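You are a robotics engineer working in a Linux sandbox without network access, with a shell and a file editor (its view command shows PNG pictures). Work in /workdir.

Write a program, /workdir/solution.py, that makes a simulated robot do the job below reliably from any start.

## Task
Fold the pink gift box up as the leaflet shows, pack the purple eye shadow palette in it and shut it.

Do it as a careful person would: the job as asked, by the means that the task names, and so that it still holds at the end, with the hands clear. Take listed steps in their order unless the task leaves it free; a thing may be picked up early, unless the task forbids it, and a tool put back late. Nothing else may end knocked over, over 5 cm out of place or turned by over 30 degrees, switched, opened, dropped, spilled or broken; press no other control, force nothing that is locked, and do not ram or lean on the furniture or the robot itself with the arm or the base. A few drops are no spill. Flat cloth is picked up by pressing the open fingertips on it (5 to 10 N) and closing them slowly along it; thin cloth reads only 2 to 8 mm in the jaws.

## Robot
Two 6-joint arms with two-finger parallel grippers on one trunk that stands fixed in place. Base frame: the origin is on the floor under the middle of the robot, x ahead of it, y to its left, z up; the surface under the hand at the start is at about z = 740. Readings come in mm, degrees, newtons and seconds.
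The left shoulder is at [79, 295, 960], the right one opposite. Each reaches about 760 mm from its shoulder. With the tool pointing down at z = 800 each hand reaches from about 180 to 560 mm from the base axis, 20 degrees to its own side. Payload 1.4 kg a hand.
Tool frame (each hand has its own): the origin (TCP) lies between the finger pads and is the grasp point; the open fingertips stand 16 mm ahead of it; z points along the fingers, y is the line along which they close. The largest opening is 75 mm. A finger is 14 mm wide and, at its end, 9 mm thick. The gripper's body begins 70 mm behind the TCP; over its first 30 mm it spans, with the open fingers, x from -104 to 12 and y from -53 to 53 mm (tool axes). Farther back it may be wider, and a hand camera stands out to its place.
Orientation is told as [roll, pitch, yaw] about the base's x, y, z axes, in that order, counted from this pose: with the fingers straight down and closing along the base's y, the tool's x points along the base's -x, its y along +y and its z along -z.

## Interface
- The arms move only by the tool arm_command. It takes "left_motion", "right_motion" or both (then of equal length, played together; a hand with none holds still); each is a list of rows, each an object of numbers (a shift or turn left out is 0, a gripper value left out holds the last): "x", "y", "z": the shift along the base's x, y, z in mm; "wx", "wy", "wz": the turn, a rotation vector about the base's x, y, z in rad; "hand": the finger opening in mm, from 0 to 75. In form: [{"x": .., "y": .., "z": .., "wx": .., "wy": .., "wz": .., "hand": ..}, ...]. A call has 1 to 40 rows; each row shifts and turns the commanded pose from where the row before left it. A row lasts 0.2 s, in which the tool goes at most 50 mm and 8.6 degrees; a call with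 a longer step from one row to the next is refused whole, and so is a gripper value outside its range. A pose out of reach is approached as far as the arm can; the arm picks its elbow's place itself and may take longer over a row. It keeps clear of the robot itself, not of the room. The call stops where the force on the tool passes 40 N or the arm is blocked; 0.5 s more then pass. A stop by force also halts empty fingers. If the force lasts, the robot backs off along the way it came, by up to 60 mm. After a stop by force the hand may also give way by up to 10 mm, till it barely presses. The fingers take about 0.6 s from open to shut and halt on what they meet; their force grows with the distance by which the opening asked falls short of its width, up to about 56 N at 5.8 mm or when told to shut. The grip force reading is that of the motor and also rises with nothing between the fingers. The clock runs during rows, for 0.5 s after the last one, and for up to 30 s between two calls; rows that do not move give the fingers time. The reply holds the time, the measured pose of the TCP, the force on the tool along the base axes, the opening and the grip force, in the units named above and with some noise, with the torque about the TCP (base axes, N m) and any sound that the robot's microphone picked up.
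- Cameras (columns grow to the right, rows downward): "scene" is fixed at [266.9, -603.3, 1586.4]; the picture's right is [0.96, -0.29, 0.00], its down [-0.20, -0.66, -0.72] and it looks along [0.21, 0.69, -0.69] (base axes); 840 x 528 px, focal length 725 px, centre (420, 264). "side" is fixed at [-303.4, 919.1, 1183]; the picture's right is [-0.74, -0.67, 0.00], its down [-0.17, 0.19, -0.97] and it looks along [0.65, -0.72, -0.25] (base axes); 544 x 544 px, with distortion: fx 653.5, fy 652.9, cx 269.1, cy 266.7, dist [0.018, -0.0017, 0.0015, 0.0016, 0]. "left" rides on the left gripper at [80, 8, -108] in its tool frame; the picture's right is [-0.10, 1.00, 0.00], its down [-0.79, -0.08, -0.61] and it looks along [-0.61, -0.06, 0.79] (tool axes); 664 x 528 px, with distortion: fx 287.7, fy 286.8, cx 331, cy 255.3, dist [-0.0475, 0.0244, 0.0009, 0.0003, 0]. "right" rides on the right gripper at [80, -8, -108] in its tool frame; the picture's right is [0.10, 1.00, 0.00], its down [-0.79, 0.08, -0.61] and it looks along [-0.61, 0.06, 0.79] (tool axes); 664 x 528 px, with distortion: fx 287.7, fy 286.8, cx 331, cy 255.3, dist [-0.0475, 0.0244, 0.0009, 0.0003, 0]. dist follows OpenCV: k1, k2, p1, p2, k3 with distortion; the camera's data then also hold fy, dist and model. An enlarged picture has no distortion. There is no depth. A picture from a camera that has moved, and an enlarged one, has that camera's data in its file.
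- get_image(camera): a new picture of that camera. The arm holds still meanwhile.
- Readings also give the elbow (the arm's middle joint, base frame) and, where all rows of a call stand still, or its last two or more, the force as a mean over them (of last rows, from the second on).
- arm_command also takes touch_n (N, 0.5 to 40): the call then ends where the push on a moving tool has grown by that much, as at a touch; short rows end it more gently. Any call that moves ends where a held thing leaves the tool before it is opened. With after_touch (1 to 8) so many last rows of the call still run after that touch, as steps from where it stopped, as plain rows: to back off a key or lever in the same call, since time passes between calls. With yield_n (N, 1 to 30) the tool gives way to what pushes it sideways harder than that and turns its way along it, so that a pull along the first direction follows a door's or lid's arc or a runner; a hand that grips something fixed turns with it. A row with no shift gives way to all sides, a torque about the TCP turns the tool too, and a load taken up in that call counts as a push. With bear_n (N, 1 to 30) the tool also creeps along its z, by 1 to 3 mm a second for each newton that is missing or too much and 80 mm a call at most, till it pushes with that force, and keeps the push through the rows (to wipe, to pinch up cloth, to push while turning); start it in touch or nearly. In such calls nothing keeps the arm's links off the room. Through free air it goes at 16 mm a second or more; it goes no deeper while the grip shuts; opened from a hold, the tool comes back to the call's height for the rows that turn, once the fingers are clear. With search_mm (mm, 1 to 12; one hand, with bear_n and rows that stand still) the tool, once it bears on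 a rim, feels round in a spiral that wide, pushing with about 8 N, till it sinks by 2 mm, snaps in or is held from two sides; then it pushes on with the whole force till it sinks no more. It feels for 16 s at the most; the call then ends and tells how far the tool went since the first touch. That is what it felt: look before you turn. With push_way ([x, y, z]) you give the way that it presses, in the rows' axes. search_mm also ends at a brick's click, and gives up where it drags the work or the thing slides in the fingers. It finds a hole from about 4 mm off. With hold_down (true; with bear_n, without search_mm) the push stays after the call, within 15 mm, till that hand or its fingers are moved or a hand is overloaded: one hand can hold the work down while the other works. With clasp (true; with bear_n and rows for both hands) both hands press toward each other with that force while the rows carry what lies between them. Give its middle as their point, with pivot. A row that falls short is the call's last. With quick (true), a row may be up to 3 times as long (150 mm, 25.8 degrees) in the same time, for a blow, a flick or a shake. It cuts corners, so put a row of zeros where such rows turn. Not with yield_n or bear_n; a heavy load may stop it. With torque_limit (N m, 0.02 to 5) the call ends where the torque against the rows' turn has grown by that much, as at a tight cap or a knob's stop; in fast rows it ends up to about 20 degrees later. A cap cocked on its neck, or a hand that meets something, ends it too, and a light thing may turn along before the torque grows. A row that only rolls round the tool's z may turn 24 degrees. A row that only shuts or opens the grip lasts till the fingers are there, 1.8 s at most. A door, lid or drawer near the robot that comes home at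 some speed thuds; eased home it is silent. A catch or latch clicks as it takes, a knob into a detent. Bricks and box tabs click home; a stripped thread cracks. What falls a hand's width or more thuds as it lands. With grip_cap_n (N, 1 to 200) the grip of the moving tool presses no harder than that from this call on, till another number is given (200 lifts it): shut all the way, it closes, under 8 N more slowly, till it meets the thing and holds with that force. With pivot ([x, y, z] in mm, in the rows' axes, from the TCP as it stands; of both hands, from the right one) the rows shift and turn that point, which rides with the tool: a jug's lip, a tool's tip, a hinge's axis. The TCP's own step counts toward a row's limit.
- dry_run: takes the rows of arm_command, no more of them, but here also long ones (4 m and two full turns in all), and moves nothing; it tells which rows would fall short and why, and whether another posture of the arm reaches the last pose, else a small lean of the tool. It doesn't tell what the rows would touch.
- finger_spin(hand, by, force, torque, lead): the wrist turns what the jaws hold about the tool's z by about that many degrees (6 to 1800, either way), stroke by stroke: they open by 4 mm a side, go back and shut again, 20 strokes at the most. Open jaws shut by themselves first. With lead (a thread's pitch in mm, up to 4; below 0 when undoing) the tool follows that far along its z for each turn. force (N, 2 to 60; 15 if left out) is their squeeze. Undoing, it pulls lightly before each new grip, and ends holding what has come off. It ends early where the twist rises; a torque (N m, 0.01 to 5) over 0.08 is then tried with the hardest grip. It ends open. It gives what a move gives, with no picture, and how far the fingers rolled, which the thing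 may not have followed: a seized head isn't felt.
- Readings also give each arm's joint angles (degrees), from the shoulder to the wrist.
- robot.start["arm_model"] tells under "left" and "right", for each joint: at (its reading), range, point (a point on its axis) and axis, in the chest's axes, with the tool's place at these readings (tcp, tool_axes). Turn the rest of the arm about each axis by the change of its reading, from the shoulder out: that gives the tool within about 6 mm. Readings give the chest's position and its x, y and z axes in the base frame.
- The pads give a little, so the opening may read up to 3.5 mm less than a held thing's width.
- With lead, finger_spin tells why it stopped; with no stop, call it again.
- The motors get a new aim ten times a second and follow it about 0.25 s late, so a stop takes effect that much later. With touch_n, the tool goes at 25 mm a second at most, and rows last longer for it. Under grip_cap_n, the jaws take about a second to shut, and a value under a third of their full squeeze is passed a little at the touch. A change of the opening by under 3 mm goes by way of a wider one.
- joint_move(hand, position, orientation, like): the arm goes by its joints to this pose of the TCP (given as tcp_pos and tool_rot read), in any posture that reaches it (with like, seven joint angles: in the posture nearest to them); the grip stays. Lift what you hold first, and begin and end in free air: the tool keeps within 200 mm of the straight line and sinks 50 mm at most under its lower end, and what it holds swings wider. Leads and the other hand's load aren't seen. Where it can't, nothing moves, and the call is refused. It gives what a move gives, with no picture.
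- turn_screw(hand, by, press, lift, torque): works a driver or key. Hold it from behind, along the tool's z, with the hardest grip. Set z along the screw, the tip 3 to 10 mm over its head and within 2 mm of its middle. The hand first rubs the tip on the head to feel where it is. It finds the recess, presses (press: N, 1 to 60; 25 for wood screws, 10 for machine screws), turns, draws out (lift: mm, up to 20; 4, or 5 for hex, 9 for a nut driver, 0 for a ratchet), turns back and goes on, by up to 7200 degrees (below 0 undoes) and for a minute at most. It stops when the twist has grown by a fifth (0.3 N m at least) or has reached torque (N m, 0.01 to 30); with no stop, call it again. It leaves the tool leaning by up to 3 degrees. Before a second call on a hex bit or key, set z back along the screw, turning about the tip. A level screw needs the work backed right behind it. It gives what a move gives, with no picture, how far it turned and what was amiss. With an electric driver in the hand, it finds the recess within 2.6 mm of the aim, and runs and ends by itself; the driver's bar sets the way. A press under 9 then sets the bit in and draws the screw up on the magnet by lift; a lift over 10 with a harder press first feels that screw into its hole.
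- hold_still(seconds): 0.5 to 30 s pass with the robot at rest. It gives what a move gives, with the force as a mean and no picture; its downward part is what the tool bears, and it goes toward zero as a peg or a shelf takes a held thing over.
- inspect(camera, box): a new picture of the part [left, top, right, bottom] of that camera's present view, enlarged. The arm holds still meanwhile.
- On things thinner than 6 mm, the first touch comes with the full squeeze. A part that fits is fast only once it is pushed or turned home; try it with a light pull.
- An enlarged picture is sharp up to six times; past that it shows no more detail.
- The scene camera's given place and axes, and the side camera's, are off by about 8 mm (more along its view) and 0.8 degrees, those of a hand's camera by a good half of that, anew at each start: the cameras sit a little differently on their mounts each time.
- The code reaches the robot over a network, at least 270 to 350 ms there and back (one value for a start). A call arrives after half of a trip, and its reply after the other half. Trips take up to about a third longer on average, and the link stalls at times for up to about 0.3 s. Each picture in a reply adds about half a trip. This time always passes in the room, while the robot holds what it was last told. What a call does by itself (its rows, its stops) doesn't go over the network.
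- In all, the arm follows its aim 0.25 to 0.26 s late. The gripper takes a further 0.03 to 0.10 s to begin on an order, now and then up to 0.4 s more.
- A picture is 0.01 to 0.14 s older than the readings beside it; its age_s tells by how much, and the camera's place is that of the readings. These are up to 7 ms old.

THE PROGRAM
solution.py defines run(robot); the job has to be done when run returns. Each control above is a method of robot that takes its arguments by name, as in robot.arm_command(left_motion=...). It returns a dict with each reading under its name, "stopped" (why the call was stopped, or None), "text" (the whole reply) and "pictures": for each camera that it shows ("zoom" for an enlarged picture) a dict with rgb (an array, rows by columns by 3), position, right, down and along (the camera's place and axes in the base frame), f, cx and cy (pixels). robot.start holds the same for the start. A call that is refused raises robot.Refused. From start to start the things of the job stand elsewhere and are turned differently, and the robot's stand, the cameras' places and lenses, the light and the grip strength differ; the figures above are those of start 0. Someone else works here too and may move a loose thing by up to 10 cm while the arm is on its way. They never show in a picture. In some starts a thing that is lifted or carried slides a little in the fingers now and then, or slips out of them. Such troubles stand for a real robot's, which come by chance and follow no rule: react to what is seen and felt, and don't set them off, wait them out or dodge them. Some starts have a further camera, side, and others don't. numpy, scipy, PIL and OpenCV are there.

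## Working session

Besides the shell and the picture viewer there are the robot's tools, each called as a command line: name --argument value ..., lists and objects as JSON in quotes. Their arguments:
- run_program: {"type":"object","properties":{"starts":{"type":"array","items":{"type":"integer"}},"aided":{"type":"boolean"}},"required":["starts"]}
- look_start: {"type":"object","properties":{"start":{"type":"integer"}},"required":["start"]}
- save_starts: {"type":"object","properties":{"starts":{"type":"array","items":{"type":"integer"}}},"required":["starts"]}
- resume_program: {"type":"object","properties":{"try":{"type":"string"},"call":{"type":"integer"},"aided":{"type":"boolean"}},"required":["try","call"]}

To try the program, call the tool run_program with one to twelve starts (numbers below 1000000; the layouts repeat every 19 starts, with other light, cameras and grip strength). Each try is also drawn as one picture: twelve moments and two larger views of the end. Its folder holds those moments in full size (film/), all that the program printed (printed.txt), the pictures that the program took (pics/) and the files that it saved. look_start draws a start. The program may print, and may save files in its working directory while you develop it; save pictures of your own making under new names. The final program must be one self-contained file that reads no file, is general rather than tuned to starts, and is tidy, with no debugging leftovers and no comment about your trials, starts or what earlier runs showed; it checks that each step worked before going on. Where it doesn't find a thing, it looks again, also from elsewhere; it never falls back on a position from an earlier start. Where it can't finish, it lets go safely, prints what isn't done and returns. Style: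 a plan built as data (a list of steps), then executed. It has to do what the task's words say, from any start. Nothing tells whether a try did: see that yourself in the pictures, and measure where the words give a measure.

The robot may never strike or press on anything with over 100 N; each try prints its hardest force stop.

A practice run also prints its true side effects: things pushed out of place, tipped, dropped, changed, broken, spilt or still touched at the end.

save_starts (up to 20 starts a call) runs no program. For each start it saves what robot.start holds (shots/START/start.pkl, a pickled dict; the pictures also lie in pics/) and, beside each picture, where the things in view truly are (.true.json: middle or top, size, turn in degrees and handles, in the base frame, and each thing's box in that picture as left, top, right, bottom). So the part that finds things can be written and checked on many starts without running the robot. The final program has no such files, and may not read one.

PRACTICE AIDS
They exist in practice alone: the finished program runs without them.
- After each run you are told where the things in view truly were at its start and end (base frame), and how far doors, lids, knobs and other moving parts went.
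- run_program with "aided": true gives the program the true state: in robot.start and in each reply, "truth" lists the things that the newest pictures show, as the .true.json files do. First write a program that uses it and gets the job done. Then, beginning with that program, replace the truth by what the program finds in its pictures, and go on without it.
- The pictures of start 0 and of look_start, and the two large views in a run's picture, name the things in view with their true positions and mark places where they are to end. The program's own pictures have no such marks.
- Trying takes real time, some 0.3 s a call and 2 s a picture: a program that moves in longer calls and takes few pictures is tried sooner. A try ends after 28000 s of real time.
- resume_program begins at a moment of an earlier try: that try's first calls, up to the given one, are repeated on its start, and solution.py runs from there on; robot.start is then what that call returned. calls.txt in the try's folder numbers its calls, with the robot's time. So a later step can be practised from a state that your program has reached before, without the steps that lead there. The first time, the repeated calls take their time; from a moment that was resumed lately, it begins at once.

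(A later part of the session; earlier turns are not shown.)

View /tmp/m.png

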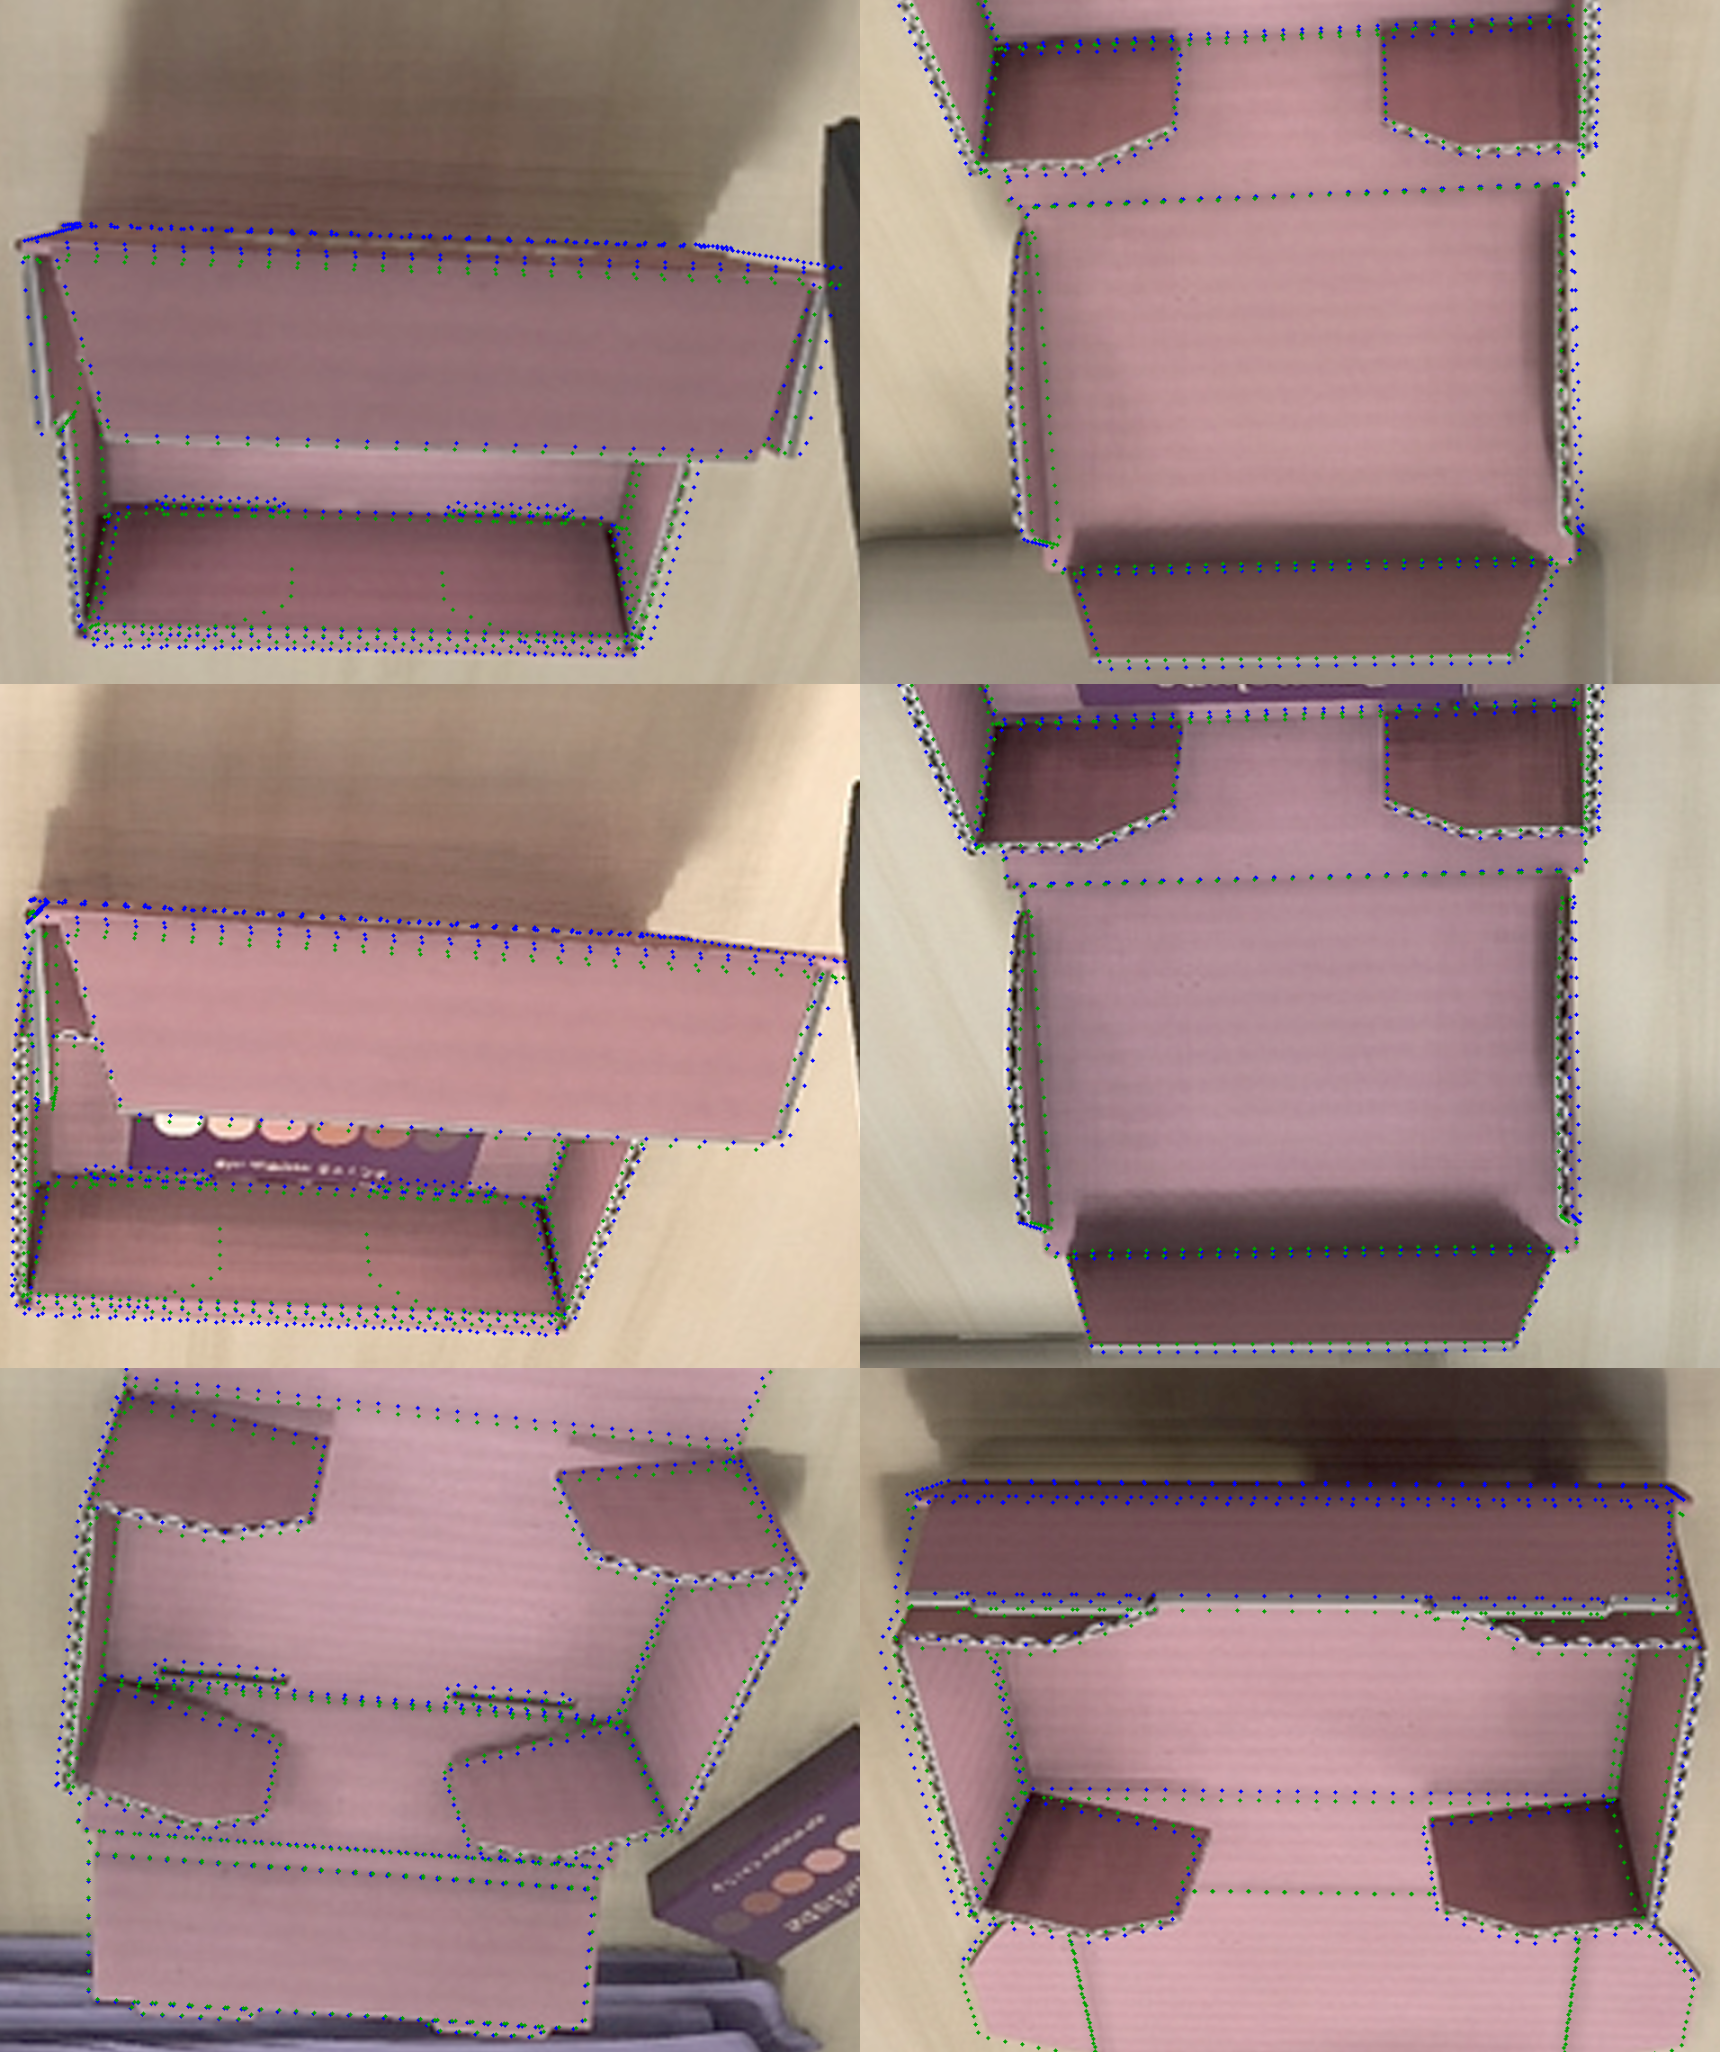

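```bash
cd /workdir; ls -la; wc -l *.py
```

```text
total 188
drwxr-xr-x  8 agent agent  4096 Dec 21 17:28 .
drwxr-xr-x 22 root  root   4096 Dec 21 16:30 ..
drwxr-xr-x  2 agent agent  4096 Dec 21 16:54 __pycache__
-rw-r--r--  1 agent agent 12441 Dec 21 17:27 core.py
-rw-r--r--  1 agent agent  5389 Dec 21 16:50 dev.py
-rw-r--r--  1 agent agent  1587 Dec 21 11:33 feas.py
-rw-r--r--  1 agent agent  1711 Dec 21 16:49 ghost.py
-rw-r--r--  1 agent agent  5501 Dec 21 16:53 job.py
-rw-r--r--  1 agent agent 13137 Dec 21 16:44 lab.py
-rw-r--r--  1 agent agent   733 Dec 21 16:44 labjob.py
-rw-r--r--  1 agent agent   834 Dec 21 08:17 mont.py
drwxr-xr-x  3 agent agent  4096 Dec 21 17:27 old
drwxr-xr-x  2 agent agent  4096 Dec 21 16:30 pics
-rw-r--r--  1 agent agent    15 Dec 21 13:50 resume.txt
drwxr-xr-x 63 agent agent  4096 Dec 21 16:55 runs
-rw-r--r--  1 agent agent  4450 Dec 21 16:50 see.py
drwxr-xr-x 21 agent agent  4096 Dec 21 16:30 shots
-rw-r--r--  1 agent agent 27185 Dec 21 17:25 skills.py
-rw-r--r--  1 agent agent   147 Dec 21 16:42 solution.py
drwxr-xr-x  3 agent agent  4096 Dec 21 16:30 start0
-rw-r--r--  1 agent agent  6157 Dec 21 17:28 track.py
-rw-r--r--  1 agent agent  1218 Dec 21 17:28 vdata.py
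-rw-r--r--  1 agent agent 12005 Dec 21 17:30 vis.py
-rw-r--r--  1 agent agent  4176 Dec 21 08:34 xlib.py
  326 core.py
   68 dev.py
   23 feas.py
   36 ghost.py
   88 job.py
  141 lab.py
   12 labjob.py
   17 mont.py
   98 see.py
  362 skills.py
    5 solution.py
  124 track.py
   25 vdata.py
  215 vis.py
   74 xlib.py
 1614 total
```

```bash
cd /workdir; cat core.py
```

```text
import numpy as np, cv2, pickle, time
from scipy.spatial.transform import Rotation

HANDS = ("left", "right")
TABLE = 740.0


def vec(*a):
    return np.array(a, float)


def sind(deg):
    return np.sin(np.radians(deg))


def cosd(deg):
    return np.cos(np.radians(deg))


def wrap(deg):
    return (deg + 180) % 360 - 180


def ramp(value, low, high):
    return np.clip((value - low) / (high - low), 0, 1)


def shift(x=0.0, y=0.0, z=0.0):
    T = np.eye(4)
    T[:3, 3] = x, y, z
    return T


def _turn(i, j, deg):
    T = np.eye(4)
    c, s = np.cos(np.radians(deg)), np.sin(np.radians(deg))
    T[i, i], T[i, j], T[j, i], T[j, j] = c, -s, s, c
    return T


def rx(deg):
    return _turn(1, 2, deg)


def ry(deg):
    return _turn(2, 0, deg)


def rz(deg):
    return _turn(0, 1, deg)


def twist(x):
    """Pose from a shift (mm) and a rotation vector (degrees)."""
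    T = shift(*x[:3])
    T[:3, :3] = cv2.Rodrigues(np.radians(np.array(x[3:6], float)))[0]
    return T


def untwist(T):
    return np.r_[T[:3, 3], np.degrees(Rotation.from_matrix(T[:3, :3]).as_rotvec())]


def inv(T):
    I = np.eye(4)
    I[:3, :3] = T[:3, :3].T
    I[:3, 3] = -T[:3, :3].T @ T[:3, 3]
    return I


def apply(T, P):
    return np.asarray(P, float) @ T[:3, :3].T + T[:3, 3]


def gap(A, B):
    """Shift and turn, in the common outer frame, that lead from pose A to pose B."""
    return np.r_[B[:3, 3] - A[:3, 3], untwist(B @ inv(A))[3:]]


def blend(A, B, u):
    d = gap(A, B) * u
    T = twist(np.r_[0, 0, 0, d[3:]]) @ A
    T[:3, 3] = A[:3, 3] + d[:3]
    return T


def flat(p):
    """Pose on the table from (x, y, heading)."""
    return shift(p[0], p[1], TABLE) @ rz(p[2])


def heading(v):
    return np.degrees(np.arctan2(v[1], v[0]))


DOWN = ry(180)
TIP = shift(z=16)
LINKS = (20.0, 264.0, 252.2, 74.0)
ELBOW_BEND = 13.76
WRIST_TO_TIP = shift(44, 0, 166.3) @ TIP
Q_LOW, Q_HIGH = vec(-148, -88, 18, -88, -88, -118), vec(148, 118, 175, 88, 88, 118)
HAND_BALLS = np.array([(-44, 0, -140, 72), (-26, 0, -70, 50)])
STAND = (170, 895)
STIFFNESS = np.radians(vec(80, 80, 80, 10, 10, 10))
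STICTION = vec(0.1, 0.3, 0.2, 0.2, 0.15, 0.15)
CAL_MEAN = np.r_[np.zeros(18), 0.05, 0.05, 0.15, 0.5, 0.5, 0.5, 0]
CAL_SPREAD = np.r_[2, 2, 2, 4, 3, 4, 4, 4, 4, .5, .5, .5, 10, 10, 5, 1, 1, .5, .01, .08, .1, .2, .2, .01, 3]


class Arm:
    def __init__(self, hand, start):
        self.hand, self.sign = hand, (-1 if hand == "left" else 1)
        self.root = shift(60, -300 * self.sign, 960)
        self.cal = CAL_MEAN.copy()
        along, right = vec(-0.609, 0.06 * self.sign, 0.791), vec(0.0975 * self.sign, 0.995, 0)
        along /= np.linalg.norm(along)
        right -= along * (right @ along)
        right /= np.linalg.norm(right)
        self.mount = shift(80, -8 * self.sign, -124)
        self.mount[:3, :3] = np.array([right, np.cross(along, right), along]).T
        self.read(start)
        self.aim_q = self.q.copy()
        self.bias = np.zeros(6)
        self.drag = np.zeros(6)
        self.goal, self.push = self.pose(), np.zeros(6)
        self.opening, self.lost = self.width, False

    def read(self, reply):
        h, j = self.hand, reply[self.hand + "_joint angles"]
        self.q = vec(self.sign * j[0], j[1], j[3], j[4], self.sign * (j[5] - 90), self.sign * j[6])
        r = reply[h + "_tool_rot"]
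        q = self.solve(shift(*reply[h + "_tcp_pos"]) @ rz(r[2]) @ ry(r[1]) @ rx(r[0]) @ DOWN @ TIP)
        if q is not None and np.abs(q - self.q).max() < 0.5:
            self.q = (self.q + q) / 2
        self.width = reply[h + "_grip_width"]

    def resync(self):
        self.aim_q, self.drag = self.q.copy(), np.zeros(6)
        self.goal, self.push, self.opening, self.lost = self.pose(), np.zeros(6), -9, True

    def chain(self, q):
        steps = (rz(q[0]), shift(LINKS[0]) @ ry(q[1]), shift(z=LINKS[1]) @ ry(q[2] - ELBOW_BEND),
                 shift(z=LINKS[2]) @ ry(q[3] + ELBOW_BEND), shift(z=LINKS[3]) @ rx(q[4]), rz(q[5]), WRIST_TO_TIP)
        frames = [self.root]
        for step in steps:
            frames.append(frames[-1] @ step)
        return np.array(frames[1:])

    def solve(self, T):
        w = (inv(self.root) @ T @ inv(WRIST_TO_TIP))[:3, 3]
        bearing = heading(w)
        M = (rz(-bearing) @ T)[:3, :3]
        pitch = np.arctan2(M[0, 2], M[2, 2]) % (2 * np.pi)
        r, z = np.hypot(w[0], w[1]) - LINKS[0] - LINKS[3] * np.sin(pitch), w[2] - LINKS[3] * np.cos(pitch)
        c = (r * r + z * z - LINKS[1] ** 2 - LINKS[2] ** 2) / (2 * LINKS[1] * LINKS[2])
        if abs(c) > 1:
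            return None
        elbow = np.arccos(c)
        shoulder = np.arctan2(r, z) - np.arctan2(LINKS[2] * np.sin(elbow), LINKS[1] + LINKS[2] * c)
        q = np.degrees(vec(0, shoulder, elbow, pitch - shoulder - elbow, -np.arcsin(M[1, 2]), np.arctan2(M[1, 0], M[1, 1])))
        return q + vec(bearing, 0, ELBOW_BEND, -ELBOW_BEND, 0, 0)

    def levers(self, q):
        """Joint torques (N m) for each newton at the fingertips, and those of the arm's weight."""
        C = self.chain(q)
        P, axes = C[:, :3, 3], C[np.arange(6), :3, [2, 1, 1, 1, 0, 2]]
        centres = np.array([(P[1] + P[2]) / 2, (P[2] + P[3]) / 2, (P[3] + P[4]) / 2, P[4], P[4] + 70 * axes[5]])
        weights = -9.81 * np.triu(np.ones((6, 6)))[:, 1:] * vec(1.2, 1.0, 0.45, 0.4, 0.6)
        arm = (weights[:, :, None] * (centres[None] - P[:6, None])).sum(1)
        return np.c_[np.cross(axes, P[6] - P[:6]), axes] / 1000, (axes[:, 0] * arm[:, 1] - axes[:, 1] * arm[:, 0]) / 1000

    def _slip(self, cal):
        return self.root @ twist(cal[12:18]) @ inv(self.root)

    def true_pose(self, q, torque, cal=None):
        cal = self.cal if cal is None else cal
        return self._slip(cal) @ self.chain(q + cal[:6] + cal[18:24] * torque)[6] @ shift(z=cal[24])

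    def pose(self):
        return self.true_pose(self.q, self.strain())

    def strain(self):
        return self.levers(self.q)[1] - self.load()

    def load(self):
        """Joint torques with which the arm pushes on things."""
        lag = self.aim_q - self.bias - self.q
        return (lag - np.clip(lag, -STICTION, STICTION)) * STIFFNESS

    def camera(self, cal=None):
        cal = self.cal if cal is None else cal
        return shift(z=-cal[24]) @ self.mount @ twist(cal[6:12])

    def plan(self, T, push):
        """Motor angles at which the fingertips truly are at T, and the aim that makes them push so."""
        q = self.solve(inv(self._slip(self.cal)) @ T @ shift(z=-self.cal[24]))
        if q is None:
            return None, None
        J, weight = self.levers(q)
        q = q - self.cal[:6] - self.cal[18:24] * (weight - J @ push)
        return q, q + J @ push / STIFFNESS

    def margin(self, T, push=np.zeros(6)):
        q = self.plan(T, push)[1]
        if q is None:
            return -99
        x, _, z = apply(T, HAND_BALLS[:, :3]).T
        room = np.hypot(np.maximum(x - STAND[0], 0), np.maximum(z - STAND[1], 0)) - HAND_BALLS[:, 3]
        x, _, z = apply(T, self.mount[:3, 3])
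        return min((q - Q_LOW).min(), (Q_HIGH - q).min(), room.min() + 4, max(x - 160, z - 960))

    def row(self, before, after):
        d = gap(self.chain(before)[6] @ inv(TIP), self.chain(after)[6] @ inv(TIP))
        return dict(zip(("x", "y", "z", "wx", "wy", "wz"), map(float, np.r_[d[:3], np.radians(d[3:])])))

    def force(self):
        """Push of the fingertips, from how far the joints lag behind their aim."""
        J = self.levers(self.q)[0][:, :3]
        w = 1 / (STICTION * STIFFNESS + 0.03)
        return np.linalg.lstsq(J * w[:, None], (self.aim_q - self.bias - self.q) * STIFFNESS * w, rcond=None)[0]

    def wrench(self):
        return np.linalg.solve(self.levers(self.q)[0], (self.aim_q - self.bias - self.q) * STIFFNESS)


class Trouble(Exception):
    pass


class Way:
    """A way point of the fingertips."""
    def __init__(self, T, push=(0, 0, 0), opening=None, speed=60, at=None, moment=(0, 0, 0), time=0):
        lever = np.zeros(3) if at is None else at - T[:3, 3]
        self.push = np.array(push, float) if len(push) == 6 else np.r_[push, np.cross(lever, push) + moment]
        self.T, self.opening, self.speed, self.time = T, opening, speed, time


class Body:
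    def __init__(self, robot):
        self.robot = robot
        self.arms = {h: Arm(h, robot.start) for h in HANDS}
        self.reply = robot.start
        self.clicks = 0

    def take(self, reply):
        self.reply = reply
        self.clicks += str(reply.get("heard")).count("click")
        for arm in self.arms.values():
            arm.read(reply)

    def _track(self, arm, ways):
        out, T, push, opening = [], arm.goal, arm.push, None
        for way in ways:
            d = gap(T, way.T)
            n = int(np.ceil(max(1, np.linalg.norm(d[:3]) / (0.2 * way.speed), np.linalg.norm(d[3:]) / min(7, 0.07 * way.speed),
                                np.linalg.norm((way.push - push)[:3]) / 2.5, way.time / 0.2) - 1e-6))
            for u in np.arange(1, n + 1) / n:
                width = way.opening if opening is None or way.opening is None else opening + u * (way.opening - opening)
                out.append((blend(T, way.T, u), push + u * (way.push - push), width))
            T, push, opening = way.T, way.push, way.opening
        return out

    def _rows(self, arm, track):
        rows, states = [], []
        last_q, aim, drag, opening = arm.plan(arm.goal, arm.push)[0], arm.aim_q, arm.drag, arm.opening
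        for T, push, width in track:
            q, want = arm.plan(T, push)
            if q is None or (want < Q_LOW - 2).any() or (want > Q_HIGH - 1).any():
                raise Trouble("the %s arm cannot reach %s" % (arm.hand, T[:3, 3].round()))
            drag = np.clip(drag + (q - last_q), -STICTION, STICTION)
            want = want + drag + arm.bias
            row = arm.row(aim, want)
            if width is not None and (abs(width - opening) >= 3 or (width in (0, 75) and width != opening)):
                row["hand"] = opening = float(np.clip(width, 0, 75))
            rows.append(row)
            states.append((T, push, opening, want, drag))
            last_q, aim = q, want
        return rows, states

    def move(self, cap=None, **ways):
        options = {} if cap is None else {"grip_cap_n": cap}
        tracks = {h: self._track(self.arms[h], w) for h, w in ways.items()}
        n = max(map(len, tracks.values()))
        plans = {h: self._rows(self.arms[h], t + t[-1:] * (n - len(t))) for h, t in tracks.items()}
        for i in range(0, n, 40):
            self.take(self.robot.arm_command(**{h + "_motion": rows[i:i + 40] for h, (rows, _) in plans.items()}, **options))
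            for h, (_, states) in plans.items():
                arm = self.arms[h]
                arm.goal, arm.push, arm.opening, arm.aim_q, arm.drag = states[min(i + 40, n) - 1]
            if self.reply["stopped"] or "short" in self.reply["text"]:
                for h in plans:
                    self.arms[h].resync()
                return False
        return True

    def allows(self, hand, ways):
        """Whether the arm can pass these way points without meeting the robot itself."""
        arm = self.arms[hand]
        aims = [arm.aim_q] + [arm.plan(way.T, way.push)[1] for way in ways]
        if any(q is None for q in aims):
            return False
        return "short" not in self.robot.dry_run(**{hand + "_motion": list(map(arm.row, aims, aims[1:]))[:40]})["text"]

    def wait(self, seconds):
        self.take(self.robot.hold_still(seconds=seconds))

    def free(self, cap=None, **ways):
        """A move that ends in free air, where the readings show what the motors aim at."""
        done = self.move(cap, **ways)
        for h in ways:
            arm = self.arms[h]
            if done and arm.lost:
                arm.aim_q, arm.lost = arm.q + arm.drag + arm.bias, False
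                arm.goal = arm.pose()
        return done

    def settle(self, hand, within=1.0, tries=3):
        """In free air: bring the fingertips to their goal in spite of the joints' friction."""
        arm = self.arms[hand]
        for _ in range(tries):
            if np.linalg.norm(gap(arm.pose(), arm.goal)[:3]) < within:
                break
            miss = arm.plan(arm.goal, arm.push)[0] - arm.q
            keep, arm.bias = arm.bias, arm.bias + miss
            self.move(**{hand: [Way(arm.goal, arm.push)]})
            arm.bias = keep
```

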